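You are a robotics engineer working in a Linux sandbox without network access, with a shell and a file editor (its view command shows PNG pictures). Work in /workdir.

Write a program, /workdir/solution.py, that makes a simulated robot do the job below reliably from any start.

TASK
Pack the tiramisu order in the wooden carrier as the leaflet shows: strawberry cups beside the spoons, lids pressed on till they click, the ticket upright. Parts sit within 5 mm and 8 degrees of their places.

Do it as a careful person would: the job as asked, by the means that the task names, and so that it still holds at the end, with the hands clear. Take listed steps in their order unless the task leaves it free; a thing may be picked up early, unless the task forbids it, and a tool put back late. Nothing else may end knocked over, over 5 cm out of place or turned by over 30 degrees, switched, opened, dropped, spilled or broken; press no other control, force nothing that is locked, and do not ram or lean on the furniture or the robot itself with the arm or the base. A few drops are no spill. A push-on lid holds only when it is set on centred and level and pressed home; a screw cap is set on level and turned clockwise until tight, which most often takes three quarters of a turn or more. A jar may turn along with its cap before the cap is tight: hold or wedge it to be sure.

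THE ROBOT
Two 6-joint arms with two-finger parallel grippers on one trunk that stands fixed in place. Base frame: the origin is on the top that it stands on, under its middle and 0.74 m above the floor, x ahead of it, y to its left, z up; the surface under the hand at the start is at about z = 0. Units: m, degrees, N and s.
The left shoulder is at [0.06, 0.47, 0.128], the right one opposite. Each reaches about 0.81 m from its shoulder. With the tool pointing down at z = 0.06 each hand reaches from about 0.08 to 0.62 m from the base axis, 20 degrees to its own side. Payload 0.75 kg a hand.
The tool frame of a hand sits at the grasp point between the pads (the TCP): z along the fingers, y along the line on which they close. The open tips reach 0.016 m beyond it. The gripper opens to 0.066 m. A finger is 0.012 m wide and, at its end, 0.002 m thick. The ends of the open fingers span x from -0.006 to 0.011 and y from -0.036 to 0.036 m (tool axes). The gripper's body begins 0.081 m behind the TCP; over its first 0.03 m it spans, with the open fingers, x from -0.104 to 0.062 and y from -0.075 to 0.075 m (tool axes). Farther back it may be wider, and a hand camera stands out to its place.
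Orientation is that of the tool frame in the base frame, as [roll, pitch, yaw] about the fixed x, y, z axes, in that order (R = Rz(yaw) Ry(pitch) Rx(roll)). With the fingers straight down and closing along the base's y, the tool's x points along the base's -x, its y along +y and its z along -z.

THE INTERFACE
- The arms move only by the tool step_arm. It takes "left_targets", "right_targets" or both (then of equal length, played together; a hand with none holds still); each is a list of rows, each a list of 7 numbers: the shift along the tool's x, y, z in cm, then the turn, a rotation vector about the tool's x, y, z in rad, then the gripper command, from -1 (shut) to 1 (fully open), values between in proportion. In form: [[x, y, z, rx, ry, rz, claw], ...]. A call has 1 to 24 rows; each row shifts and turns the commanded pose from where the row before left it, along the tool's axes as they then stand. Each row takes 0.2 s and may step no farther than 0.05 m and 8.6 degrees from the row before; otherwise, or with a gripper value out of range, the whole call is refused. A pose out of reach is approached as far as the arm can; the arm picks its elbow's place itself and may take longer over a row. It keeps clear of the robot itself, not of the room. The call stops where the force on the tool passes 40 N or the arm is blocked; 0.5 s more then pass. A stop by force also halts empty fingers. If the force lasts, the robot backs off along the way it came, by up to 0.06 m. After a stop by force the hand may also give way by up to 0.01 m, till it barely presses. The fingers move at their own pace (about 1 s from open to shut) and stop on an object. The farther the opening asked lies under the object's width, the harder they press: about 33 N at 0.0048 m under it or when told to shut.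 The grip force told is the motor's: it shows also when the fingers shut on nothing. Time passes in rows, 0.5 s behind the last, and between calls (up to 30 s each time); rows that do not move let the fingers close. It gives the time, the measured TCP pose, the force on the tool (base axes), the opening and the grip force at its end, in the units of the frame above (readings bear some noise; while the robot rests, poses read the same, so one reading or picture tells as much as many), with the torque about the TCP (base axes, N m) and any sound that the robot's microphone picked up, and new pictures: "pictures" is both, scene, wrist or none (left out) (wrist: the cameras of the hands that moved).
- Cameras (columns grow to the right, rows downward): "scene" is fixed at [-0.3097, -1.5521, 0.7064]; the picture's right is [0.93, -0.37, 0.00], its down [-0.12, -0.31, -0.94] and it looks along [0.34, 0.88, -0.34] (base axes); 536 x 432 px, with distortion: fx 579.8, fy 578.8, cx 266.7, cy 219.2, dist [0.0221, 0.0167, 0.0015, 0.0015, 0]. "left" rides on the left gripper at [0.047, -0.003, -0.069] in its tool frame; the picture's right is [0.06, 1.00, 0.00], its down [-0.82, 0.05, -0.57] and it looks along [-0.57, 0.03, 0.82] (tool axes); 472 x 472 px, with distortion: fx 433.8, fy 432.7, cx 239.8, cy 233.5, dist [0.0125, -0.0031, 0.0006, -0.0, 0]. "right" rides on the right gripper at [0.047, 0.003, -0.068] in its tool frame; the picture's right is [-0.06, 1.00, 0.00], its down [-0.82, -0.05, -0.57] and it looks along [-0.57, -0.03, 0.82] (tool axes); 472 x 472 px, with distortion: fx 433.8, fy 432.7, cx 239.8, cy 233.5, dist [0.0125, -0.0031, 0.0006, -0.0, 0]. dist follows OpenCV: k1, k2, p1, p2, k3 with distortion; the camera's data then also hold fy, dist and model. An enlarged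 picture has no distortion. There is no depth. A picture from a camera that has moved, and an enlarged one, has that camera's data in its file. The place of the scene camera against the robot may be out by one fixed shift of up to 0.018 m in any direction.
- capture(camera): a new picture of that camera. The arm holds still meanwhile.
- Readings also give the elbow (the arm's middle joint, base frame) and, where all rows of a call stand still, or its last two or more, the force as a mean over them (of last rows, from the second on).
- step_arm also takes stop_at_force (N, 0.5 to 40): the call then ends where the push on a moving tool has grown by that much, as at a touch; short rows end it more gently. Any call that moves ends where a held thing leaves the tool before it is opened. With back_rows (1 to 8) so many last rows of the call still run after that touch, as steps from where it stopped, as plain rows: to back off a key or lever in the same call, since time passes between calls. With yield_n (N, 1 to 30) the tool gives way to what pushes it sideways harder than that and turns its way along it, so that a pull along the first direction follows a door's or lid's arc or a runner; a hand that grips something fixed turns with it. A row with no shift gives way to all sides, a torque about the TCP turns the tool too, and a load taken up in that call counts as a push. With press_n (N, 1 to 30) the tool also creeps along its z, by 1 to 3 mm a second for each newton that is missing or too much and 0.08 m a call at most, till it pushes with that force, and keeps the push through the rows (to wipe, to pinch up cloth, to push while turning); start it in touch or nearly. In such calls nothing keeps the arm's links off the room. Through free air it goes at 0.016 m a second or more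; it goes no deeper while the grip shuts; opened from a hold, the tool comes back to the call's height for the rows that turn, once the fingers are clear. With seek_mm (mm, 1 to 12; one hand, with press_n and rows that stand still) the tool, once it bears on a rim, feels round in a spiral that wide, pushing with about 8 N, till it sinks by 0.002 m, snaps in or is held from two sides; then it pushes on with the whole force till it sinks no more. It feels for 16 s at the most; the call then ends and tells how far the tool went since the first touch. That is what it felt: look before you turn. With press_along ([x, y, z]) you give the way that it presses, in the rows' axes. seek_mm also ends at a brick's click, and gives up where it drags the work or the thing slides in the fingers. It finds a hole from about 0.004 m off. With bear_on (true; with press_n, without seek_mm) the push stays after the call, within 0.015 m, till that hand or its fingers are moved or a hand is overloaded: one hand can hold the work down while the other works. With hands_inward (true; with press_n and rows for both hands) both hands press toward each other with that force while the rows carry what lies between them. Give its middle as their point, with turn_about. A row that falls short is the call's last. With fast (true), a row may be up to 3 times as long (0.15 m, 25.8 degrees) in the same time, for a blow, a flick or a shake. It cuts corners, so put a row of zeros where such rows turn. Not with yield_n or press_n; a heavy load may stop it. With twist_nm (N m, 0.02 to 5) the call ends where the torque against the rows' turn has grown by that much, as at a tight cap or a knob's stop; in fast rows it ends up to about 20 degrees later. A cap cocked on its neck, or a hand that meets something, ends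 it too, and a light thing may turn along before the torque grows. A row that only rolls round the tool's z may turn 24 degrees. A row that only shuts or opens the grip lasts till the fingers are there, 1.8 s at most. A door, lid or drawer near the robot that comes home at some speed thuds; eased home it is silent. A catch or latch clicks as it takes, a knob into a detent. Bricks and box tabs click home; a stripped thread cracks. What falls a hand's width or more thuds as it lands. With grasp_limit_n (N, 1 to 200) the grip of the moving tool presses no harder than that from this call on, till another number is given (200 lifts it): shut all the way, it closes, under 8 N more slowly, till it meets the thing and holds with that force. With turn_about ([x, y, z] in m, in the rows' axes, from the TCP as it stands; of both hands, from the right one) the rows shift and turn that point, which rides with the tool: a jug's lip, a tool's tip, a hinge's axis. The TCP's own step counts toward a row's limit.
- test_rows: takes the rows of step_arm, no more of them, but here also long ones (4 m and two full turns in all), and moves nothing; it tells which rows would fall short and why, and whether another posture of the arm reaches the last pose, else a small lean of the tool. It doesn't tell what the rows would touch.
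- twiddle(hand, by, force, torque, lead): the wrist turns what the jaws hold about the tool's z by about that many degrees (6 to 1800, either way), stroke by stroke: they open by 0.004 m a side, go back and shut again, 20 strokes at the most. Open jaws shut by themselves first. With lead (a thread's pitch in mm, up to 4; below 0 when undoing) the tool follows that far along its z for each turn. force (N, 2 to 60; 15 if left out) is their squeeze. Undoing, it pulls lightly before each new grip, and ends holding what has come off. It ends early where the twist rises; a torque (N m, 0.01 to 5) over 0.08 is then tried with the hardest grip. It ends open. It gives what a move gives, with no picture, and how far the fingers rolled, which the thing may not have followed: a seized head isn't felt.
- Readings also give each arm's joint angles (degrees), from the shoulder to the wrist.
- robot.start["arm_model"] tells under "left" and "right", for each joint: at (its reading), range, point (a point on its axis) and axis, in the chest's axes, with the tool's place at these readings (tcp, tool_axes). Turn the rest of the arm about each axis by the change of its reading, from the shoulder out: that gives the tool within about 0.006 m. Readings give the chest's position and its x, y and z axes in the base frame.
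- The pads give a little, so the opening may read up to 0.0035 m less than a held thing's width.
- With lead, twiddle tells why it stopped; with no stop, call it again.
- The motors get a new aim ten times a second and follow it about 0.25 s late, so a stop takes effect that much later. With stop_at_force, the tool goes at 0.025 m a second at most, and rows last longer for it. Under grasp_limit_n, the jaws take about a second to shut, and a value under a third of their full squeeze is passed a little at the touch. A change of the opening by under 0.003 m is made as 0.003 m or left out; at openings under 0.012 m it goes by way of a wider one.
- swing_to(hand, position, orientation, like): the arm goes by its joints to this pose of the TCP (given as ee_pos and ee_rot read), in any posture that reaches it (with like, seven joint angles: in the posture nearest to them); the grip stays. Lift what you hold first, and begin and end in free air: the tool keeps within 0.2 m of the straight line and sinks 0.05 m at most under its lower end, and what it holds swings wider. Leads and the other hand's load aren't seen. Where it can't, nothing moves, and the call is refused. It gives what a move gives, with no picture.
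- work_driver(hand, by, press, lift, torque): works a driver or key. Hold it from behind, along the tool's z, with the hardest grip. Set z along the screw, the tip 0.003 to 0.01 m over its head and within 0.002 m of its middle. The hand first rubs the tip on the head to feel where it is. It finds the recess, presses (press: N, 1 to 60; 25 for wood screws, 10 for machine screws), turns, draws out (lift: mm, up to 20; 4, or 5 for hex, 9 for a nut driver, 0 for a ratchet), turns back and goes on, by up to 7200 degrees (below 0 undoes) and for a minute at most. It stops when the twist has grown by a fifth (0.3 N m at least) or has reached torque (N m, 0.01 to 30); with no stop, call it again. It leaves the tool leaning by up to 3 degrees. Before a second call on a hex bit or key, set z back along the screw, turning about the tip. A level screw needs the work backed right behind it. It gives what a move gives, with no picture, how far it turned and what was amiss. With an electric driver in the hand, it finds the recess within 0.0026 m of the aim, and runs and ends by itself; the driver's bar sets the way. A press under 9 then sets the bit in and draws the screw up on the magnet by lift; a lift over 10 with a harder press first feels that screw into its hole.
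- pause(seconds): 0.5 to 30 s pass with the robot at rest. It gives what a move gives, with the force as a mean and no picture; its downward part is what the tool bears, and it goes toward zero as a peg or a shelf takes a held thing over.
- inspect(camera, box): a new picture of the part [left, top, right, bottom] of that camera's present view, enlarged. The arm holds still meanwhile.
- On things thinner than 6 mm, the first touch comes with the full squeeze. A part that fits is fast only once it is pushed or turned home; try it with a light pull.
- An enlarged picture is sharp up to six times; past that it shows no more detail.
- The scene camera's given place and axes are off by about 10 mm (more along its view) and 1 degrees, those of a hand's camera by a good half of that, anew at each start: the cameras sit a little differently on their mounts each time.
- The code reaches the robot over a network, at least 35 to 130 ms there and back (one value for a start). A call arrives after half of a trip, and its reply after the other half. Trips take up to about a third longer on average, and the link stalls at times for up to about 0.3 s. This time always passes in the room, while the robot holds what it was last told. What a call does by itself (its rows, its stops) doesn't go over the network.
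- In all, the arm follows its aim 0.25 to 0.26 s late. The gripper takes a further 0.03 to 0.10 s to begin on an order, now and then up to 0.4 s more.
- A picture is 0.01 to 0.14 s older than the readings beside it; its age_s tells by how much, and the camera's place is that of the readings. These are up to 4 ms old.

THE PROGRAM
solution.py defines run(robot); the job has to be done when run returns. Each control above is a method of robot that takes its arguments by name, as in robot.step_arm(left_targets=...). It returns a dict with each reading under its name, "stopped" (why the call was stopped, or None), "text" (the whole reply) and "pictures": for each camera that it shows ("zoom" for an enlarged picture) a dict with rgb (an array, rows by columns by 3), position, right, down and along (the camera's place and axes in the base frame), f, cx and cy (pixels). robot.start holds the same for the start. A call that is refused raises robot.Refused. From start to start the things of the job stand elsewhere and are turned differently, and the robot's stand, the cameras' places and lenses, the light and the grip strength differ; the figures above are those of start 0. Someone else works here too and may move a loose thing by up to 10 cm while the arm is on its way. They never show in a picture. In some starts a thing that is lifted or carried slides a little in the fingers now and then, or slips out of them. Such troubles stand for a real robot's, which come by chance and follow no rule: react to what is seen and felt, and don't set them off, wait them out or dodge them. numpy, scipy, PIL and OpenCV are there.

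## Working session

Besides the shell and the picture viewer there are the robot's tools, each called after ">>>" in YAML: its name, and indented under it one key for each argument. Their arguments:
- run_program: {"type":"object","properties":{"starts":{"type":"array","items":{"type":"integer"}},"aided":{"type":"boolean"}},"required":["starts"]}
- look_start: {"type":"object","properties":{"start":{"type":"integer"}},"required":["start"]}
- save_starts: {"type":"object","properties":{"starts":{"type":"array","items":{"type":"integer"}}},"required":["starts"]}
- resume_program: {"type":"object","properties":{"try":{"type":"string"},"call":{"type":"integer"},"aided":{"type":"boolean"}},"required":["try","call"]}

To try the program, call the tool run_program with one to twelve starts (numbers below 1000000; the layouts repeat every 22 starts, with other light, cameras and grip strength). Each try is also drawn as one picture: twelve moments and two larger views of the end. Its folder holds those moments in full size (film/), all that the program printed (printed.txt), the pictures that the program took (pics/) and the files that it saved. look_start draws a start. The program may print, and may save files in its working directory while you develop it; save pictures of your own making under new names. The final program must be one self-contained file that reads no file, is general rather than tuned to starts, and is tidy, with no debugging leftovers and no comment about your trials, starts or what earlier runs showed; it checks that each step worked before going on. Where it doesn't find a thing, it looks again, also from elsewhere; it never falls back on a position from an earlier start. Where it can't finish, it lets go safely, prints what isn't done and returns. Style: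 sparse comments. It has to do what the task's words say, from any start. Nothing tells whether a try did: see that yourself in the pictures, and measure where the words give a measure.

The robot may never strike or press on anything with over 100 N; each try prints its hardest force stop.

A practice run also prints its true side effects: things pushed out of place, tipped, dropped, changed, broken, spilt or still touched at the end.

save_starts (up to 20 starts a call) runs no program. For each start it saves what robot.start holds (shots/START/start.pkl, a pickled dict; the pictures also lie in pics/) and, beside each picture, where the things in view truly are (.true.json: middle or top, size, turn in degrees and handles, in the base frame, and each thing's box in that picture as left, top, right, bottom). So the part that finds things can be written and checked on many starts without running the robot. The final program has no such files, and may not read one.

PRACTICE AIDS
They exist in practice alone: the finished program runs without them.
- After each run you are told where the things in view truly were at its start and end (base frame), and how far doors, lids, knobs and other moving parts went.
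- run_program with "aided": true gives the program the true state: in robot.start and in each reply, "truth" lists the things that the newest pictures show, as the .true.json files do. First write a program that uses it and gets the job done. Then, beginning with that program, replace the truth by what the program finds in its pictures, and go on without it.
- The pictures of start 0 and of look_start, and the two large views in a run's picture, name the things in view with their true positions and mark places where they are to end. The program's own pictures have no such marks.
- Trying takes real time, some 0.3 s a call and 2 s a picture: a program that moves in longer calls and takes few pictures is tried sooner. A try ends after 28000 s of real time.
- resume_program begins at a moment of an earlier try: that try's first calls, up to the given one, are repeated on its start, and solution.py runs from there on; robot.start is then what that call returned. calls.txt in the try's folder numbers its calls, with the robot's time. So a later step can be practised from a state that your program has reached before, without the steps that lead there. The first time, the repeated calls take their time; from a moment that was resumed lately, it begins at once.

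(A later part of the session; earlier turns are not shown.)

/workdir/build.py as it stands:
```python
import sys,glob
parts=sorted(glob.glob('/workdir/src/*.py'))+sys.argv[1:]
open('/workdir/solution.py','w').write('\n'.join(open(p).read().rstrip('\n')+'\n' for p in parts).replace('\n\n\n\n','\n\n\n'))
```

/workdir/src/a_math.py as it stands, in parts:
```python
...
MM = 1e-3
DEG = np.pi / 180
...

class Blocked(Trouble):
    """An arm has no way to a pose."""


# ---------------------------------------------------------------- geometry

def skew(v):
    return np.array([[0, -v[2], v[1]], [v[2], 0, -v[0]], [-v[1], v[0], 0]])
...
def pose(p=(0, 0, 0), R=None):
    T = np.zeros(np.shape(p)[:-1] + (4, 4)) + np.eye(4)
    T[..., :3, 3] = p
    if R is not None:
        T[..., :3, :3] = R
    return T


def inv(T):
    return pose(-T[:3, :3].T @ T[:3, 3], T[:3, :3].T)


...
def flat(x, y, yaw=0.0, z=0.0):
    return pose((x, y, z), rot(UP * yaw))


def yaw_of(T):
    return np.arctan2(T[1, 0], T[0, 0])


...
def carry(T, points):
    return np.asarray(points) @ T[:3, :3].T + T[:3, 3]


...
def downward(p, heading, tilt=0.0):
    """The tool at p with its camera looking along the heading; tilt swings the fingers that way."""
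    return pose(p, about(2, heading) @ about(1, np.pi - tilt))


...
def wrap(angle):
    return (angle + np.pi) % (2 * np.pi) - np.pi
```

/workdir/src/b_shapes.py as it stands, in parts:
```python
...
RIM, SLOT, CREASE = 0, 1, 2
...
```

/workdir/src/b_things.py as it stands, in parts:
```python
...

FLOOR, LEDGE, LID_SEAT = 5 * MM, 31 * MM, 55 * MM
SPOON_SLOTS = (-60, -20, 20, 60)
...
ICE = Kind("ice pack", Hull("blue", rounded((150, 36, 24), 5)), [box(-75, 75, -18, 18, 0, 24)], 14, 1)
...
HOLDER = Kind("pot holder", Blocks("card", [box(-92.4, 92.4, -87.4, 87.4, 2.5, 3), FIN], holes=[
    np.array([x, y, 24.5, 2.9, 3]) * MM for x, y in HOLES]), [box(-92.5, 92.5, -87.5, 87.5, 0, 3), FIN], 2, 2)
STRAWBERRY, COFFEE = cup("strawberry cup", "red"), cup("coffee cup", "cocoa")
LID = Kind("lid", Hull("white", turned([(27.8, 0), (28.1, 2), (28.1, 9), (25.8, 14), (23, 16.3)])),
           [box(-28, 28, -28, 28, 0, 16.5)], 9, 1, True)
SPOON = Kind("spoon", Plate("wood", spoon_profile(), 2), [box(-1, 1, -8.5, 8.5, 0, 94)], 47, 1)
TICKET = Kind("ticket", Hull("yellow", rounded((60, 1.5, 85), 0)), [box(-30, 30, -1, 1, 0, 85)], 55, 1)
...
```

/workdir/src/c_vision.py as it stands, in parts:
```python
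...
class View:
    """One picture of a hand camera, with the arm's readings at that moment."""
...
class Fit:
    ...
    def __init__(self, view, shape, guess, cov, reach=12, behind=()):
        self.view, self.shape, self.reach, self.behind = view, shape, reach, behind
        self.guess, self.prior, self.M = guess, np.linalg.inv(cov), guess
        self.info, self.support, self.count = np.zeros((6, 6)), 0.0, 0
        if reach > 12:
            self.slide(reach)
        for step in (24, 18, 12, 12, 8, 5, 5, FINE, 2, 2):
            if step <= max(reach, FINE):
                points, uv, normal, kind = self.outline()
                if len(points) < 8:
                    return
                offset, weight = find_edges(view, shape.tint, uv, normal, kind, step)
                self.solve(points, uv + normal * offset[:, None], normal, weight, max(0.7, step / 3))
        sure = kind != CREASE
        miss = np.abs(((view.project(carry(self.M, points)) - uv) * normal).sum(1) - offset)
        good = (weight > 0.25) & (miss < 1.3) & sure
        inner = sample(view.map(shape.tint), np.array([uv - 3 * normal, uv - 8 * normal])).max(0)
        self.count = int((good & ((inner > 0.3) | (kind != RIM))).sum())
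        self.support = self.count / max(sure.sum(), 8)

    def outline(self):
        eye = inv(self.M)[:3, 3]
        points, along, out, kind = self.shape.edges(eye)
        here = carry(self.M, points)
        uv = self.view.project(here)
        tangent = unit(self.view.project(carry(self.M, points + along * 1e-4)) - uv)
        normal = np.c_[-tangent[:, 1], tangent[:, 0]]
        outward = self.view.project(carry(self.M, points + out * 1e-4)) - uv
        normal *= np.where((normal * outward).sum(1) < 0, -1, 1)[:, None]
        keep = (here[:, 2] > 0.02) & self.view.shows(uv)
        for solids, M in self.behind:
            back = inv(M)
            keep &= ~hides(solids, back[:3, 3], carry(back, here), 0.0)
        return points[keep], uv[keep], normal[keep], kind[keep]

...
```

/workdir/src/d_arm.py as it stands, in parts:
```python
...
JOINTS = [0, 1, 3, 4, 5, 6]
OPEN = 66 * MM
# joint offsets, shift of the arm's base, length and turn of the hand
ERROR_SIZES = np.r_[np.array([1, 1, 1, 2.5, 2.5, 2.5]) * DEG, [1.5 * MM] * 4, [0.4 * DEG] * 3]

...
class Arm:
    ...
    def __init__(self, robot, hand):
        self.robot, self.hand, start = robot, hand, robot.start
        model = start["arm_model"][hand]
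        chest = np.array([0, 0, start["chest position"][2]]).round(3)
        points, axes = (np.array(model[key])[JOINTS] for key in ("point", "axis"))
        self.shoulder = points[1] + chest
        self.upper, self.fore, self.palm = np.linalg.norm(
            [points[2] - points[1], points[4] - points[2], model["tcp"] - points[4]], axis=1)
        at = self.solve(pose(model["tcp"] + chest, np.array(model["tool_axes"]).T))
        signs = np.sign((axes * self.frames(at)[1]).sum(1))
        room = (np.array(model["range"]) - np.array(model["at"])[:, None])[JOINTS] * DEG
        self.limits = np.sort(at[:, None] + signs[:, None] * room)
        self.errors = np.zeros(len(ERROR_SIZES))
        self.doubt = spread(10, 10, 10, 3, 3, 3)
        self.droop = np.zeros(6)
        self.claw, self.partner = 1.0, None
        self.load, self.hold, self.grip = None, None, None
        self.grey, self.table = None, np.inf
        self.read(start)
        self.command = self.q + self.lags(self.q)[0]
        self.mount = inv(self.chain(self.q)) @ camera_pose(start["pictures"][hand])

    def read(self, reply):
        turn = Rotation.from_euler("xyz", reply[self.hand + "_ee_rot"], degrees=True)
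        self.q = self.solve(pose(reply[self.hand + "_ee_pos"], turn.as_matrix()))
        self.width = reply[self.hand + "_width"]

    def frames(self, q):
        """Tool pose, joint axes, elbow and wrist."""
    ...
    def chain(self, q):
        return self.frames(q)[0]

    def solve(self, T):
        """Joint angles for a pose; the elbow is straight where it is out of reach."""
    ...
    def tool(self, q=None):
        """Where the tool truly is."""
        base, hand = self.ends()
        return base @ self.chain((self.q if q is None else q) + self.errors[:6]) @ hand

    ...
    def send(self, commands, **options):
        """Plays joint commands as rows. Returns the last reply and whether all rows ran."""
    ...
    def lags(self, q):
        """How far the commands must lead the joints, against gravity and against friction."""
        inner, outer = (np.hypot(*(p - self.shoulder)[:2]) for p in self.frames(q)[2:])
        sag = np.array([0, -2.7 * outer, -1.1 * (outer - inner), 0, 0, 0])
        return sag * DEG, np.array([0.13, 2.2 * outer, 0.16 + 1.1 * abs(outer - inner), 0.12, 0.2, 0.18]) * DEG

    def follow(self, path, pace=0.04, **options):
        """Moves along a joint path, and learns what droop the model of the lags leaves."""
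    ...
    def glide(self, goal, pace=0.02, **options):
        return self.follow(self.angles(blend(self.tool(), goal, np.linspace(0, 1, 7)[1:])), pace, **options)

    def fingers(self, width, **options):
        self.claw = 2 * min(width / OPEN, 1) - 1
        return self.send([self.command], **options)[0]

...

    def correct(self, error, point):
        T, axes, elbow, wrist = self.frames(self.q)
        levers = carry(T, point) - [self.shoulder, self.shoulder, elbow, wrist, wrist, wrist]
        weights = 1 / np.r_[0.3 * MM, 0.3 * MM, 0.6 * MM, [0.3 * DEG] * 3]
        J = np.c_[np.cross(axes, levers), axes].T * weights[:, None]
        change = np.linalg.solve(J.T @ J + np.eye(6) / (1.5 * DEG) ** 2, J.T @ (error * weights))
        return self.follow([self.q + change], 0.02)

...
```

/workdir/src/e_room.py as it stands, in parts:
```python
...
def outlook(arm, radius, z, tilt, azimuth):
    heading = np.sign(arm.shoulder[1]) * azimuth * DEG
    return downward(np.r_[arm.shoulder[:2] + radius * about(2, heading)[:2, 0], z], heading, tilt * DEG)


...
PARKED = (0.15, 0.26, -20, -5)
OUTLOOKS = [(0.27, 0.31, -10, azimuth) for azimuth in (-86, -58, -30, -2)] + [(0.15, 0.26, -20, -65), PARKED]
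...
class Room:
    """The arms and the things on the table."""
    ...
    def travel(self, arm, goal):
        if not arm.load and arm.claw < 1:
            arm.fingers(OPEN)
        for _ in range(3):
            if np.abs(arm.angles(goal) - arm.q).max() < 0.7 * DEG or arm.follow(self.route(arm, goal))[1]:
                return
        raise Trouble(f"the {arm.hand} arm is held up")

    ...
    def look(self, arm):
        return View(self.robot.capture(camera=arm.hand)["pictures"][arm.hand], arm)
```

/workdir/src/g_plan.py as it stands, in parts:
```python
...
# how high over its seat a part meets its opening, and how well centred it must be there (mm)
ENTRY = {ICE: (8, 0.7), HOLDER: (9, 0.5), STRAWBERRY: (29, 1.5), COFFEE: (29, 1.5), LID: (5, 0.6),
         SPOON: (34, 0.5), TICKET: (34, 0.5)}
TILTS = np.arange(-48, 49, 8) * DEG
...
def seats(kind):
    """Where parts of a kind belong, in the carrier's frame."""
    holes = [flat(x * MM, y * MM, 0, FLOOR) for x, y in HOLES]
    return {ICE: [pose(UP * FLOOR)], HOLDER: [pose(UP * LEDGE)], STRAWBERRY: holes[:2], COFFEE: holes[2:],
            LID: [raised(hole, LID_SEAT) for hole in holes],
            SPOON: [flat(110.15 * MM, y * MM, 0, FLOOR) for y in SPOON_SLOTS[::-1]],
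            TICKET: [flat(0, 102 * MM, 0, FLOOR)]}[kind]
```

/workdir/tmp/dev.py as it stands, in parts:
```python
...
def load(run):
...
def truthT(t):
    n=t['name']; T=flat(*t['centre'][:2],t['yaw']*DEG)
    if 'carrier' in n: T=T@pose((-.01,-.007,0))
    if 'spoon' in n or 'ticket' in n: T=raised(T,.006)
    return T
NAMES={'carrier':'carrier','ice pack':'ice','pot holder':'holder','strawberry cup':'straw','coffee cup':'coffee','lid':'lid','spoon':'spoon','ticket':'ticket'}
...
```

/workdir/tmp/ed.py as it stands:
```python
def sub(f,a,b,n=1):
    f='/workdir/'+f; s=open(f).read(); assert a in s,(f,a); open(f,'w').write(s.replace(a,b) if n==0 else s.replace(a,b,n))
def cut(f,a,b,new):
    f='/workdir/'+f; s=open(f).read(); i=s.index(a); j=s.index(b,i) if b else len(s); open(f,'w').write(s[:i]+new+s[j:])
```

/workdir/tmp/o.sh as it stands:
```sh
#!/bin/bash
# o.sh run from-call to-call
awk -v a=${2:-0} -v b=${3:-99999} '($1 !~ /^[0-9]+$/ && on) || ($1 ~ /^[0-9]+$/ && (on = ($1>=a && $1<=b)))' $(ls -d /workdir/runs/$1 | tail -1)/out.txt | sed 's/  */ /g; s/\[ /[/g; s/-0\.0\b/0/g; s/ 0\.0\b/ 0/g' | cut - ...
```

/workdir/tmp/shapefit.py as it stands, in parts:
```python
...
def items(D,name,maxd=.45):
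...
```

View /workdir/tmp/m.png

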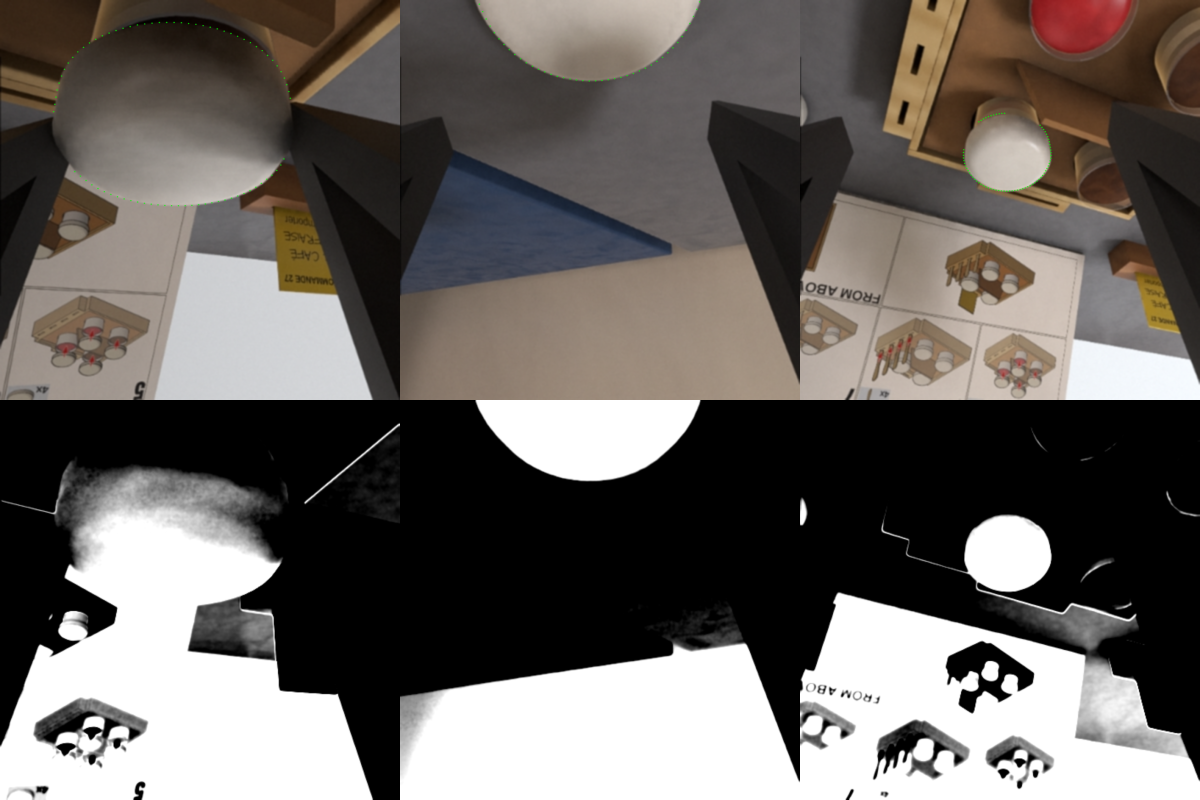

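```bash
cd /workdir && for s in 0 3; do bash tmp/o.sh 018_start$s | grep BAD | cut -c1-60 | tr '\n' ';'; echo; done; bash tmp/o.sh 018_start3 0 285 | grep -v "fit#" | cut -c1-220; cat > tmp/fin.py <<'EOF'
# final poses of parts in the carrier's frame, from the aided log's last sightings
exec(open('/workdir/tmp/dev.py').read())
for run in sys.argv[1:]:
  for d in sorted(glob.glob('/workdir/runs/'+run)):
    L=pickle.load(open(d+'/log.pkl','rb')); got={}
    for n,k,r in L:
        tr=r.get('truth')
        if tr and r['pictures']:
            tr=tr['things'] if isinstance(tr,dict) else tr
            for t in tr:
                if 'carrier' in t['name']: C=truthT(t)
            for t in tr:
                p=carry(inv(C),t['centre'])*1e3
                for kind in (ICE,HOLDER,STRAWBERRY,COFFEE,LID,SPOON,TICKET):
                    if NAMES[kind.name] in t['name']:
                        for i,s in enumerate(seats(kind)):
                            if np.hypot(*(p[:2]-s[:2,3]*1e3))<12: got[kind.name[:3]+str(i)]='%.0f,%.0f z%.0f y%.0f t%s'%(*(p[:2]-s[:2,3]*1e3),p[2],wrap((t['yaw']*DEG-yaw_of(C))*(0 if kind.round else 1))/DEG,t['tilt'])
    print(d[14:],'; '.join(k+' '+v for k,v in got.items()))
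EOF
python3 tmp/fin.py '018*'
```

```text
 112 190 fit#148 l carrie BAD 0.00 0 [0 0 0 0 0 0] tru [-1.2; 146 235 fit#157 r carrie BAD 1.00 15 [0.6 -0.2 0 0 0 0] tru; 186 285 fit#168 l strawb BAD 0.29 12 [-0.1 0 0.1 -0.1 0 0] ; 227 346 fit#175 l carrie BAD 1.00 17 [-0.4 0.1 0.1 0 0 0] t; 265 398 fit#184 r carrie BAD 0.88 7 [0.1 0 0 0 0 0] tru [-1; 302 450 fit#193 r carrie BAD 0.62 5 [0.3 -0.1 0 0 0 0] tru ; 417 607 fit#214 r lid BAD 0.39 31 [0.1 -0.1 -0.1 0 -0.2 0] ; 417 607 fit#215 r lid BAD 0.39 31 [0.1 -0.1 -0.1 0 -0.1 0] ;
 113 181 fit#146 l carrie BAD 0.00 0 [0 0 0 0 0 0] tru [1.8 ; 196 287 fit#166 l strawb BAD 0.15 6 [0 0 0 0 0 0] tru [2.9 ; 234 339 fit#175 l coffee BAD 0.17 2 [0.1 -0.6 0.6 -0.2 0 0]; 418 587 fit#213 r carrie BAD 1.00 15 [0.3 0.5 0.2 0.1 0 0] ; 536 743 fit#234 l carrie BAD 0.00 0 [0.0 0 0 0 0 0] tru [0.; 564 773 fit#238 l spoon BAD 0.48 30 [1.1 -3.2 0 0.1 0 0] tr; 586 805 fit#242 l carrie BAD 0.00 0 [0.0 0 0 0 0 0] tru [0.; 607 828 fit#246 l spoon BAD 0.40 30 [0.9 3.3 0 -0.1 0 0] tr; 629 861 fit#250 l carrie BAD 0.00 0 [0.0 0 0 0 0 0] tru [0.; 676 922 fit#258 l carrie BAD 0.00 0 [0.0 0 0 0 0 0] tru [0.; 707 953 fit#262 l spoon BAD 0.34 25 [-0.3 -2.6 0 0 0 0] tru; 743 997 fit#269 l ticket BAD 0.59 17 [0.0 0.1 0 0.1 0 0] tr; 743 997 fit#270 l ticket BAD 0.59 17 [0.0 0.1 0 0.1 0 0] tr;
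 0 0 survey 
 49 95 carrier [0.3 0] -88.10174809369028 []
 49 95 pack ice pack 
 51 101 pick left ice pack tilt 0 w36
 63 113 descend gate 16: 30.5/0.5 22.5/1.2 19.3/0.1 16.9/0.5 13.8/0.9 12.2/0.4 9.6/0.7 6.2/0.5 1.3/0.6 -0.9/0.9 [0.0 0 -0.2] [2.3 0.4 4.8]
 64 115 shut 35.5 F 18.3
 84 140 descend gate 8: 40.5/5.4 41.7/1.8 35.5/1.7 25.5/1.5 15.8/1.8 14.5/2.9 13.4/1.1 12.0/1.3 12.2/1.3 7.0/3.0 6.0/1.1 2.6/2.7 0.7/0.8 [-0.1 0.1 0.2] [3.9 -5.4 8.3]
 84 140 lower -> True
 89 146 pack pot holder 
 92 153 pick left pot holder tilt 8 w4
 105 168 descend gate 24: 38.5/0.8 31.4/0.3 27.6/1.0 24.6/0.2 22.6/0.2 19.2/0.6 17.5/0.1 14.7/0.8 9.8/0.4 2.5/1.0 0.1/0.7 [0.0 -0.1 0.4] [0.1 -1.4 6.4]
 106 171 shut 3.0 F 20.3
 129 196 descend gate 9: 22.1/1.1 15.5/2.4 14.7/0.5 14.5/1.1 12.2/0.8 11.8/0.9 11.5/1.1 10.5/0.5 9.2/0.6 6.8/0.6 4.3/0.6 2.5/1.4 1.3/0.8 1.0/0.5 1.0/0.2 1.0/0.6 [0.1 0.1 0.1] [2.0 -4.4 13.1]
 129 196 lower -> True
 134 202 pack strawberry cup 
 137 209 pick right strawberry cup tilt 0 w51
 148 221 descend gate 18: 34.6/0.7 27.2/1.0 21.2/1.0 18.7/0.6 15.2/0.4 14.0/0.7 11.2/1.2 8.1/0.5 3.8/1.0 -1.6/0.5 [0.0 0.1 0] [0.6 1.4 6.2]
 149 223 shut 47.5 F 8.8
 170 247 descend gate 29: 47.6/2.8 40.4/1.6 34.6/1.0 30.5/1.6 30.4/1.0 28.4/2.2 25.9/1.4 24.5/1.3 22.8/1.2 20.9/0.7 16.0/1.7 10.0/0.6 3.2/0.8 0.4/0.6 [-0.1 -0.3 0.2] [2.2 4.6 4.8]
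 170 247 lower -> True
 174 254 pack strawberry cup 
 177 262 pick right strawberry cup tilt 0 w51
 187 273 descend gate 18: 35.3/2.0 27.0/1.1 20.6/1.0 17.7/0.6 15.9/0.9 11.0/1.6 10.1/0.3 5.2/0.7 -0.3/1.8 [-0.3 0 0.1] [-1.5 0.9 8.5]
 188 275 shut 47.5 F 8.7
 207 299 descend gate 29: 49.6/1.5 40.3/1.2 34.0/1.2 31.0/0.7 28.0/0.5 26.0/0.5 22.0/0.4 20.4/0.8 15.6/0.4 9.0/0.3 0.9/0.9 -0.6/0.7 [0.2 -0.1 0.1] [0.6 3.4 6.1]
 207 299 lower -> True
 211 304 pack coffee cup 
 214 313 pick right coffee cup tilt 8 w51
 225 325 descend gate 18: 33.8/4.3 27.3/0.9 22.1/0.3 19.3/1.0 16.6/0.7 15.2/0.2 12.2/0.4 10.1/0.1 5.9/0.4 0.2/0.6 [-0.1 0.1 0.3] [0.1 -1.6 8.4]
 226 327 shut 48.1 F 7.7
 244 350 descend gate 29: 48.0/2.5 40.1/0.6 33.9/0.6 30.6/0.7 26.1/1.0 25.2/0.7 23.3/0.6 20.6/0.7 14.1/1.2 9.3/1.2 0.6/1.2 [0.7 0 0.2] [-1.2 -1.5 3.1]
 244 350 lower -> True
 248 356 pack coffee cup 
 251 363 pick right coffee cup tilt 0 w51
 262 375 descend gate 18: 35.8/4.7 28.4/1.6 24.8/0.1 21.4/0.1 18.5/0.2 15.8/0.3 12.7/0.6 9.7/0.6 5.9/0.6 -0.1/0.6 [-0.1 0.1 0.2] [1.4 2.6 5.4]
 263 377 shut 47.9 F 7.2
 281 399 descend gate 29: 51.9/3.2 42.9/1.9 39.6/1.2 30.9/0.6 25.9/1.2 22.7/1.3 19.1/1.2 14.8/1.6 9.0/1.5 3.6/1.5 0.2/0.4 [-0.1 0.1 -0.1] [-0.7 -1.1 6.8]
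 281 399 lower -> True
 285 405 pack lid 
018_start0 ice0 0,0 z17 y-179 t0; pot0 -2,1 z60 y-179 t0; str0 -3,1 z35 y0 t0; str1 -2,2 z35 y0 t0; cof0 -1,-1 z35 y0 t0; cof1 1,0 z35 y0 t0; lid0 -3,1 z66 y0 t0; lid1 -2,2 z66 y0 t0; lid2 2,-3 z82 y0 t1
018_start3 ice0 2,0 z17 y-180 t0; pot0 -1,-1 z60 y-180 t0; str0 -2,-0 z35 y0 t0; str1 0,1 z35 y0 t0; cof0 -3,-0 z35 y0 t0; cof1 -3,-0 z35 y0 t0; lid0 -2,-0 z66 y0 t0; lid1 0,1 z66 y0 t0; lid2 -3,-0 z66 y0 t0; lid3 -3,-0 z66 y0 t0; spo0 2,-2 z55 y0 t3; spo1 0,2 z55 y0 t4; spo2 -0,-2 z55 y1 t1; spo3 -1,-3 z55 y0 t6; tic0 -2,-1 z86 y1 t1
```

```bash
cd /workdir && cat > tmp/tr.py <<'EOF'
# tr.py RUN word from to : truth of things whose name has the word, at each picture
import pickle,sys,glob,numpy as np
L=pickle.load(open(sorted(glob.glob('/workdir/runs/'+sys.argv[1]))[-1]+'/log.pkl','rb')); last=set()
for i,(n,k,r) in enumerate(L):
    tr=r.get('truth')
    if tr and r['pictures'] and int(sys.argv[3])<=i<=int(sys.argv[4]):
        s={'%s%s t%s'%(t['name'][:3],tuple(int(round(x*1e3)) for x in t['centre']),t['tilt']) for t in (tr['things'] if isinstance(tr,dict) else tr) if any(w in t['name'] for w in sys.argv[2].split(','))}
        if s-last: print(i,*sorted(s-last),end='; ')
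        last|=s
print()
EOF
python3 tmp/tr.py 018_start3 lid,cup 280 516; W=130 bash tmp/o.sh 018_start3 410 490 | grep "fit#" ;  W=130 bash tmp/o.sh 018_start3 240 285 | grep "fit#" | grep -v carrie
```

```text
285 cof(237, 17, 35) t0 cof(333, 19, 35) t0 dom(361, -344, 8) t0 dom(373, -224, 8) t0 dom(413, -431, 8) t0 str(241, -69, 35) t0 str(336, -63, 35) t0; 288 dom(218, -501, 8) t0; 301 dom(214, -501, 44) t0; 304 dom(337, -60, 98) t0; 306 dom(336, -63, 87) t1; 319 dom(336, -63, 67) t0; 342 cof(333, 20, 35) t0 dom(338, -61, 66) t0 str(242, -68, 35) t0 str(338, -61, 35) t0; 358 dom(358, -344, 45) t0; 361 dom(234, -66, 91) t2; 363 dom(241, -68, 88) t0; 373 dom(242, -68, 67) t0 str(241, -68, 35) t0; 396 cof(237, 18, 35) t0 dom(243, -66, 66) t0 str(243, -66, 35) t0; 413 dom(371, -224, 48) t0; 416 dom(329, 18, 81) t2; 418 dom(331, 19, 87) t1; 428 cof(238, 18, 35) t0 cof(334, 21, 35) t0 dom(334, 21, 67) t0; 454 cof(335, 24, 35) t0 dom(335, 24, 66) t0 dom(338, -60, 66) t0 str(338, -60, 35) t0; 471 dom(413, -430, 47) t1; 474 dom(230, 20, 78) t5; 476 dom(236, 18, 88) t1; 489 cof(238, 19, 35) t0 dom(238, 19, 67) t0; 515 cof(240, 22, 35) t0 cof(336, 25, 35) t0 dom(240, 22, 66) t0 dom(244, -65, 66) t0 dom(336, 25, 66) t0 str(244, -65, 35) t0; 
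 413 578 fit#211 r lid OK 0.83 65 [0.3 0.2 0.4 0.4 -0.5 0] tru [0.1 -1.0 -0.3] y60 t0
 418 587 fit#212 r lid OK 0.90 70 [-0.1 0 0.2 -0.3 0.3 0] tru [1.7 -1.0 0.2] y60 t1
 418 587 fit#213 r carrie BAD 1.00 15 [0.3 0.5 0.2 0.1 0 0] tru [1.3 -0.9 0.2] y-0 t0
 419 587 fit#214 l carrie OK 1.00 228 [0.1 0 0.7 0 -0.1 0] tru [0.8 -0.7 0.7] y-0 t0
 419 587 fit#215 l lid OK 1.00 51 [-0.8 0.3 -0.5 0.1 0 0] tru [1.1 -0.6 0.3] y60 t1
 428 597 fit#216 l carrie OK 1.00 266 [0.3 0.5 0.5 0 -0.1 0] tru [1.2 -0.8 0.5] y-0 t0
 428 597 fit#217 l lid OK 0.97 68 [0 2.7 -0.1 0 0 0] tru [1.9 -0.3 1.6] y58 t0
 454 631 fit#218 r carrie OK 1.00 145 [-0.3 0.5 0.3 0.1 0 -0.1] tru [1.3 -0.3 0.3] y-0 t0
 454 631 fit#219 r lid OK 0.98 53 [0.0 1.2 0 0 0 0] tru [1.3 -1.8 2.5] y58 t0
 457 640 fit#220 r lid OK 1.00 96 [0.1 -0.1 0.7 0 -0.1 0] tru [-1.3 -2.2 0.9] y118 t0
 459 642 fit#221 r lid OK 1.00 96 [0.2 0 0.5 0 0 -0.3] tru [-1.1 -2.2 0.7] y118 t0
 471 655 fit#222 r lid OK 0.87 68 [0.1 -0.1 -1.2 -0.1 -0.9 0] tru [-1.5 -2.4 -0.5] y118 t1
 476 666 fit#223 r lid OK 0.92 72 [0 0 0.1 -0.1 0.3 0] tru [2.1 0.3 -1.2] y117 t1
 476 666 fit#224 r carrie OK 1.00 46 [-0.2 -0.1 0.2 0 0 -0.1] tru [0.7 -0.5 0.2] y-0 t0
 477 666 fit#225 l carrie OK 1.00 101 [-1.0 0.4 0.4 0 0 0] tru [1.1 0.3 0.4] y-0 t0
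 477 666 fit#226 l lid OK 0.95 58 [-0.3 0 0.5 0.1 -0.1 0] tru [2.1 0.7 -0.6] y117 t1
 489 678 fit#227 l carrie OK 0.99 109 [-0.8 0.4 0.5 0 0 0] tru [1.1 0.2 0.5] y-0 t0
 489 678 fit#228 l lid OK 0.99 82 [1.8 1.1 -0.2 0.1 -0.1 0] tru [2.3 1.3 1.5] y117 t0
 248 356 fit#177 r coffee OK 0.94 82 [1.1 -3.2 -0.1 0 0 0] tru [2.0 -0.9 -0.3] y-131 t0
 251 363 fit#178 r coffee OK 0.93 80 [2.0 0.8 -0.6 -0.1 0 0] tru [0.2 2.0 -0.6] y38 t0
 253 366 fit#179 r coffee OK 0.86 76 [0 -0.2 0.1 0 0 0] tru [0.2 1.9 0.1] y38 t0
 265 379 fit#180 r coffee OK 0.98 63 [0.4 1.7 -1.4 1.3 0 0] tru [1.4 2.9 -1.2] y38 t1
 270 388 fit#181 r coffee OK 0.98 64 [0 0.6 -0.3 0.4 0.1 0] tru [4.1 0.2 -1.4] y38 t1
 271 388 fit#184 l coffee OK 0.91 31 [0.2 -0.7 1.4 -0.6 0.3 0.1] tru [3.4 -0.1 0.1] y38 t1
 285 405 fit#186 r coffee OK 0.93 81 [-1.2 -1.7 0 0 0 0] tru [1.9 0.9 -0.4] y37 t0
```

```bash
cd /workdir && python3 - <<'EOF'
exec(open('tmp/ed.py').read())
sub('src/b_things.py','FLOOR, LEDGE, LID_SEAT = 5 * MM, 31 * MM, 55 * MM','FLOOR, LEDGE, LID_SEAT, SPOON_FLOOR, TICKET_FLOOR = np.array([5, 31, 53, 8, 20]) * MM')
sub('src/g_plan.py','flat(110.15 * MM, y * MM, 0, FLOOR)','flat(110.15 * MM, y * MM, 0, SPOON_FLOOR)')
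sub('src/g_plan.py','flat(0, 102 * MM, 0, FLOOR)','flat(0, 102 * MM, 0, TICKET_FLOOR)')
sub('src/g_plan.py','''LID: (5, 0.6),
         SPOON: (34, 0.5), TICKET: (34, 0.5)}''','''LID: (7, 0.8),
         SPOON: (31, 0.6), TICKET: (20, 0.5)}''')
# fits: support by edges alone, for things known to be there
cut('src/c_vision.py','''        self.count = int(''','''    def outline''','''        self.count = int((good & ((inner > 0.3) | (kind != RIM))).sum())
        self.support, self.edged = np.array([self.count, good.sum()]) / max(sure.sum(), 8)

''')
sub('src/c_vision.py','self.info, self.support, self.count = np.zeros((6, 6)), 0.0, 0','self.info, self.support, self.edged, self.count = np.zeros((6, 6)), 0.0, 0.0, 0')
# arm
sub('src/d_arm.py','''OPEN = 66 * MM
''','''OPEN = 66 * MM
STIFFNESS = np.array([43, 265, 227, 10, 37, 10])  # of the joints, N m / rad
''')
sub('src/d_arm.py','self.claw, self.partner = 1.0, None','self.claw, self.partner, self.clicked = 1.0, None, False')
sub('src/d_arm.py','''        self.width = reply[self.hand + "_width"]
''','''        self.width = reply[self.hand + "_width"]
        self.clicked |= any(sound in str(reply.get("heard")) for sound in ("snap", "click"))
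''')
cut('src/d_arm.py','''    def correct(self''',None,'''    def jacobian(self, point):
        T, axes, elbow, wrist = self.frames(self.q)
        levers = carry(T, point) - [self.shoulder, self.shoulder, elbow, wrist, wrist, wrist]
        return np.c_[np.cross(axes, levers), axes].T

    def correct(self, error, point):
        weights = 1 / np.r_[0.3 * MM, 0.3 * MM, 0.6 * MM, [0.3 * DEG] * 3]
        J = self.jacobian(point) * weights[:, None]
        change = np.linalg.solve(J.T @ J + np.eye(6) / (1.5 * DEG) ** 2, J.T @ (error * weights))
        return self.follow([self.q + change], 0.02)

    def descend(self, goal, point, gate, within):
        """Lowers a point that rides with the tool, plumb over its goal from the gate's height on.

        Returns how high over the goal it ends: more than a little if something bears it.
        """
        error, patience, stalled = self.error(goal, point), 10, []
        for _ in range(45):
            height, aside = -error[2], np.hypot(*error[:2])
            if height < 0.7 * MM:
                break
            room = height - gate - 3 * MM
            step = np.clip(room if height > gate else (gate - height) / 2, 2.5 * MM, 8 * MM)
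            if height > gate + MM and patience and (aside > within or abs(error[3:]).max() > 0.8 * DEG):
                step = min(room / 2, 8 * MM)
                patience -= step < 2.5 * MM
            if stalled:
                step = min(step, 2.5 * MM)
            error *= 0.9 if aside > 2 * MM else 0.7 if height > gate else 0.4
            error[2] = -min(step, height + 0.3 * MM)
            droop, whole = self.droop, self.correct(error, point)[1]
            error = self.error(goal, point)
            gain = height + error[2]
            stalled = stalled + [(step - gain, droop)] if step >= 2.5 * MM and gain < step / 4 else []
            if not whole:
                break
            if len(stalled) > 1 and sum(lag for lag, _ in stalled) > 6.5 * MM:
                self.droop = stalled[0][1]
                break
        return -error[2]

    def press(self, point):
        """Presses a point that rides with the tool straight down, harder and harder, until it clicks."""
        rest, give = self.command, -self.jacobian(point)[2] / STIFFNESS
        for force in range(6, 46, 3):
            if self.clicked:
                break
            reply, whole = self.send([rest + give * force] * 2)
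            if not whole:
                return
            if np.linalg.norm(reply[self.hand + "_wrist_force"]) > 35:
                break
        self.send([rest])
''')
sub('src/e_room.py','''        return View(self.robot.capture(camera=arm.hand)["pictures"][arm.hand], arm)''','''        return View(self.robot.capture(camera=arm.hand)["pictures"][arm.hand], arm)''')
EOF
python3 - <<'EOF'
import pickle
L=pickle.load(open('/workdir/runs/018_start3/log.pkl','rb'))
print([ (k,v) for k,v in L[319][2].items() if k not in('pictures','truth')]); print(list(L[331][2]))
EOF
```

```text
[('stopped', None), ('text', 'taken'), ('taken', '')]
['stopped', 'text', 't', 'left_ee_pos', 'left_ee_rot', 'left_wrist_force', 'left_moment', 'left_width', 'left_finger_force', 'left_joint angles', 'left_elbow', 'right_ee_pos', 'right_ee_rot', 'right_wrist_force', 'right_moment', 'right_width', 'right_finger_force', 'right_joint angles', 'right_elbow', "right joints allow a turn about the tool's z of", 'chest position', 'chest axes', 'heard', 'truth', 'pictures']
```

```bash
cd /workdir && python3 - <<'EOF'
import pickle
L=pickle.load(open('/workdir/runs/018_start3/log.pkl','rb'))
print([round(r['left_width']*1e3,2) for n,k,r in L[720:] if 'left_width' in r])
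print([round(r['right_width']*1e3,2) for n,k,r in L[319:342] if 'left_width' in r])
print([round(r['left_width']*1e3,2) for n,k,r in L[105:130] if 'left_width' in r])
print([round(r['right_width']*1e3,2) for n,k,r in L[148:172] if 'left_width' in r])
EOF
```

```text
[22.0, 0.8, 0.6, 0.6, 0.6, 0.6, 0.6, 0.6, 0.6, 0.6, 0.6, 0.6, 0.6, 0.6, 0.8, 0.8, 0.6, 0.8, 0.6]
[0.0, 0.0, 0.0, 0.0, 0.0, 0.0, 0.0, 0.0, 0.0, 0.0, 0.0, 0.0, 0.0, 0.0, 0.0, 0.0, 0.0, 0.0, 0.0, 0.0, 65.9, 65.9]
[26.0, 3.0, 3.0, 3.0, 3.0, 3.0, 3.0, 3.0, 3.0, 3.0, 3.0, 3.0, 3.0, 3.0, 3.0, 3.0, 3.0, 3.0, 3.0, 3.0, 3.0]
[65.9, 47.5, 47.3, 47.3, 47.3, 47.3, 47.3, 47.3, 47.3, 47.3, 47.3, 47.3, 47.3, 47.3, 47.3, 47.3, 47.3, 47.3, 47.3, 65.9]
```

```bash
cd /workdir && python3 - <<'EOF'
exec(open('tmp/ed.py').read())
sub('src/a_math.py','''class Blocked(Trouble):
    """An arm has no way to a pose."""
''','''class Blocked(Trouble):
    """An arm has no way to a pose."""


class Slipped(Trouble):
    """A held thing has left the fingers."""
''')
EOF
cat > tmp/x5.py <<'EOF'
def run(robot):
    room=Room(robot); a=room.left
    def rep(s): print(s,'cmd-q-sag',(a.command-a.q-a.lags(a.q)[0])/DEG,'fr',a.lags(a.q)[1]/DEG)
    def tour():
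        for p in (PARKED,OUTLOOKS[3],PARKED,OUTLOOKS[1],PARKED): room.travel(a,outlook(a,*p)); print('   droop',a.droop/DEG*10,a.error(outlook(a,*p),np.zeros(3))*_U)
    tour()
    for d in (0,.03):
        q=a.command+d; T=a.chain(q)
        r=robot.swing_to(hand='left',position=[float(x) for x in T[:3,3]],orientation=[float(x) for x in Rotation.from_matrix(T[:3,:3]).as_euler('xyz',degrees=True)]); a.read(r); a.command=q; rep('swing'); print(r['t'],r['text'][:60])
        tour()
    room.travel(a,downward((.35,.55,.06),0)); r,w=a.glide(downward((.35,.55,-.05),0),.01); print(w,r['stopped'],r['left_wrist_force'],a.tool()[:3,3]*1e3)
    a.glide(downward((.35,.55,.1),0)); tour()
    q=a.q+a.lags(a.q)[0]; T=a.chain(q)
    r=robot.swing_to(hand='left',position=[float(x) for x in T[:3,3]],orientation=[float(x) for x in Rotation.from_matrix(T[:3,:3]).as_euler('xyz',degrees=True)]); a.read(r); a.command=q; rep('swing'); a.droop*=0; tour()
EOF
python3 build.py tmp/x5.py tmp/logger.py
```

```text
(no output)
```

>>> run_program:
  starts: [3]
  aided: true

```text
start 3: the program ran to its end; ended at 66 s after 30 calls; force stops 1, the hardest at 56 N; side effects: none; picture: runs/019_start3/film.png
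truly, at the start (base frame, m): wooden dessert carrier middle [0.297, -0.032, 0.02], turned -88.0 degrees; ice pack middle [0.266, 0.441, 0.012], turned 152.0 degrees; card pot holder middle [0.215, 0.226, 0.029], turned 64.0 degrees; coffee tiramisu cup middle [0.072, -0.297, 0.03], turned 131.0 degrees; strawberry tiramisu cup middle [0.204, -0.402, 0.03], turned 117.0 degrees; coffee tiramisu cup middle [0.122, -0.089, 0.03], turned -38.0 degrees; strawberry tiramisu cup middle [0.197, -0.259, 0.03], turned -157.0 degrees; wooden dessert spoon middle [0.403, 0.365, 0.053], turned -90.0 degrees; wooden dessert spoon middle [0.403, 0.325, 0.053], turned -90.0 degrees; wooden dessert spoon middle [0.397, 0.285, 0.053], turned -90.0 degrees; wooden dessert spoon middle [0.403, 0.245, 0.053], turned -90.0 degrees; order ticket middle [0.402, 0.165, 0.049], turned -90.0 degrees; domed lid middle [0.413, -0.431, 0.008], turned -118.0 degrees; domed lid middle [0.373, -0.224, 0.008], turned -60.0 degrees; domed lid middle [0.361, -0.344, 0.008], turned -78.0 degrees; leaflet middle [0.536, -0.1, 0.133], turned -90.0 degrees
truly, at the end (base frame, m): wooden dessert carrier middle [0.297, -0.032, 0.02], turned -88.0 degrees; ice pack middle [0.266, 0.441, 0.012], turned 152.0 degrees; card pot holder middle [0.215, 0.226, 0.029], turned 64.0 degrees; coffee tiramisu cup middle [0.072, -0.297, 0.03], turned 131.0 degrees; strawberry tiramisu cup middle [0.204, -0.402, 0.03], turned 117.0 degrees; coffee tiramisu cup middle [0.122, -0.089, 0.03], turned -38.0 degrees; strawberry tiramisu cup middle [0.197, -0.259, 0.03], turned -157.0 degrees; wooden dessert spoon middle [0.403, 0.365, 0.053], turned -90.0 degrees; wooden dessert spoon middle [0.403, 0.325, 0.053],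 turned -90.0 degrees; wooden dessert spoon middle [0.397, 0.285, 0.053], turned -90.0 degrees; wooden dessert spoon middle [0.403, 0.245, 0.053], turned -90.0 degrees; order ticket middle [0.402, 0.165, 0.049], turned -90.0 degrees; domed lid middle [0.413, -0.431, 0.008], turned -118.0 degrees; domed lid middle [0.373, -0.224, 0.008], turned -60.0 degrees; domed lid middle [0.361, -0.344, 0.008], turned -78.0 degrees; leaflet middle [0.536, -0.1, 0.133], turned -90.0 degrees
```

```bash
cd /workdir && cat runs/019_start3/out.txt | sed 's/  */ /g' | cut -c1-250
```

```text
 droop [ 0.1 -1.0 -0.7 0.0 0.6 -2.1] [-0.3 -0.2 0.6 -0.0 -0.1 0.2]
 droop [-0.2 -1.5 2.8 1.1 0.6 3.9] [ 0.1 0.2 -1.5 0.0 -0.0 -0.6]
 droop [-1.6 3.0 -5.1 -1.0 1.2 -2.0] [ 3.0 -1.3 2.1 -0.0 -0.3 0.4]
 droop [-3.6 -0.6 2.5 2.3 1.2 -0.6] [-0.8 1.5 -1.9 0.2 -0.2 -0.3]
 droop [-1.7 -3.3 -1.5 -1.0 2.8 -2.1] [-0.1 -0.6 2.5 -0.3 -0.5 0.3]
swing cmd-q-sag [-0.1 -0.3 0.1 -0.0 0.2 -0.1] fr [0.1 0.5 0.3 0.1 0.2 0.2]
13.1 t: 13.1
left_ee_pos: [0.2074, 0.4579, 0.2591]
left_ee_rot: [
 droop [-1.7 -3.3 -1.5 -1.0 2.8 -2.1] [ 2.0 -1.0 0.9 -0.3 -0.3 0.3]
 droop [-1.8 0.4 3.0 1.2 -0.4 -1.2] [ 2.7 0.6 -4.2 0.2 0.1 -0.0]
 droop [-1.3 5.1 -5.4 -1.2 2.3 -2.7] [ 2.5 -0.9 2.5 -0.2 -0.1 0.2]
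 droop [-1.0 -0.2 0.3 2.0 2.3 3.8] [-0.3 2.7 -0.1 0.0 -0.2 -0.5]
 droop [ 3.0 3.1 -4.3 0.1 1.6 1.1] [ 2.3 0.2 0.9 -0.1 -0.2 0.6]
swing cmd-q-sag [0.1 0.7 0.4 0.3 0.3 0.2] fr [0.1 0.5 0.3 0.1 0.2 0.2]
23.8 t: 23.8
left_ee_pos: [0.2004, 0.4672, 0.2548]
left_ee_rot: [
 droop [ 1.2 1.0 -0.1 2.0 -0.5 1.2] [-1.0 0.2 -1.4 0.2 -0.0 -0.2]
 droop [-2.3 -4.2 6.8 0.6 -0.5 -0.8] [-2.3 -2.0 -0.8 -0.1 -0.1 -0.2]
 droop [ 6.2 1.3 -0.3 1.7 0.1 7.6] [ 3.3 2.2 1.5 -0.2 -0.1 0.1]
 droop [-0.2 1.0 0.6 0.4 0.1 0.8] [-2.9 -1.8 -0.3 -0.0 -0.0 0.0]
 droop [ 1.6 -0.2 1.9 2.2 1.0 3.2] [-0.9 1.1 -0.1 0.1 0.1 -0.0]
 18 40 !! step_arm stopped in row 9 (left hand): the force on the tool passed its limit at 56 N (the readings are from after the stop); the commanded pose is now the measured one {'stops so far': '1, the hardest at 56 N', 'stopped in row 9 (left hand
False stopped in row 9 (left hand): the force on the tool passed its limit at 56 N (the readings are from after the stop); the commanded pose is now the measured one [-9.4, -3.6, -0.1] [346.6 548.8 17.9]
 19 42 !! step_arm None {'stops so far': '1, the hardest at 56 N'}
 20 45 !! step_arm None {'stops so far': '1, the hardest at 56 N'}
 droop [-4.1 7.4 -5.0 -1.7 5.1 -2.6] [ 2.6 -1.1 2.7 -0.5 0.2 -0.1]
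 21 47 !! step_arm None {'stops so far': '1, the hardest at 56 N'}
 droop [-1.8 7.6 2.9 0.6 -2.1 -1.3] [ 0.9 1.8 -4.1 0.2 0.1 0.2]
 22 49 !! step_arm None {'stops so far': '1, the hardest at 56 N'}
 droop [-6.5 10.1 -4.4 -3.0 4.8 -6.2] [ 0.2 -2.4 3.1 -0.2 0.2 -0.0]
 23 52 !! step_arm None {'stops so far': '1, the hardest at 56 N'}
 droop [ 2.9 1.5 1.9 -5.8 2.0 5.8] [ 1.4 4.5 1.1 -0.7 0.1 -0.3]
 24 55 !! step_arm None {'stops so far': '1, the hardest at 56 N'}
 droop [-4.3 4.2 4.4 -1.5 -0.3 -3.9] [ 0.6 -0.6 -2.0 0.8 0.2 0.2]
 25 56 !! swing_to None {'stops so far': '1, the hardest at 56 N'}
swing cmd-q-sag [-0.1 0.0 -0.1 0.0 -0.0 -0.1] fr [0.1 0.5 0.3 0.1 0.2 0.2]
 26 56 !! step_arm None {'stops so far': '1, the hardest at 56 N'}
 droop [-2.1 3.7 -1.0 -1.1 1.3 -0.6] [ 0.6 -1.0 -0.4 -0.1 0.4 -0.2]
 27 58 !! step_arm None {'stops so far': '1, the hardest at 56 N'}
 droop [ 1.1 -1.2 0.4 1.7 1.3 3.8] [-1.3 2.5 1.6 0.2 -0.5 -0.0]
 28 60 !! step_arm None {'stops so far': '1, the hardest at 56 N'}
 droop [-3.8 -2.3 2.5 -3.5 0.3 -8.7] [-0.8 -2.9 -0.7 -0.1 0.0 0.6]
 29 63 !! step_arm None {'stops so far': '1, the hardest at 56 N'}
 droop [-0.2 1.0 -0.9 2.5 0.3 2.3] [ 4.2 0.1 -0.1 0.1 -0.4 -0.6]
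 30 66 !! step_arm None {'stops so far': '1, the hardest at 56 N'}
 droop [5.9 0.3 0.0 0.0 0.1 3.2] [-0.3 0.8 -0.2 -0.3 0.0 0.5]
 30 66 end, real 42 s
```

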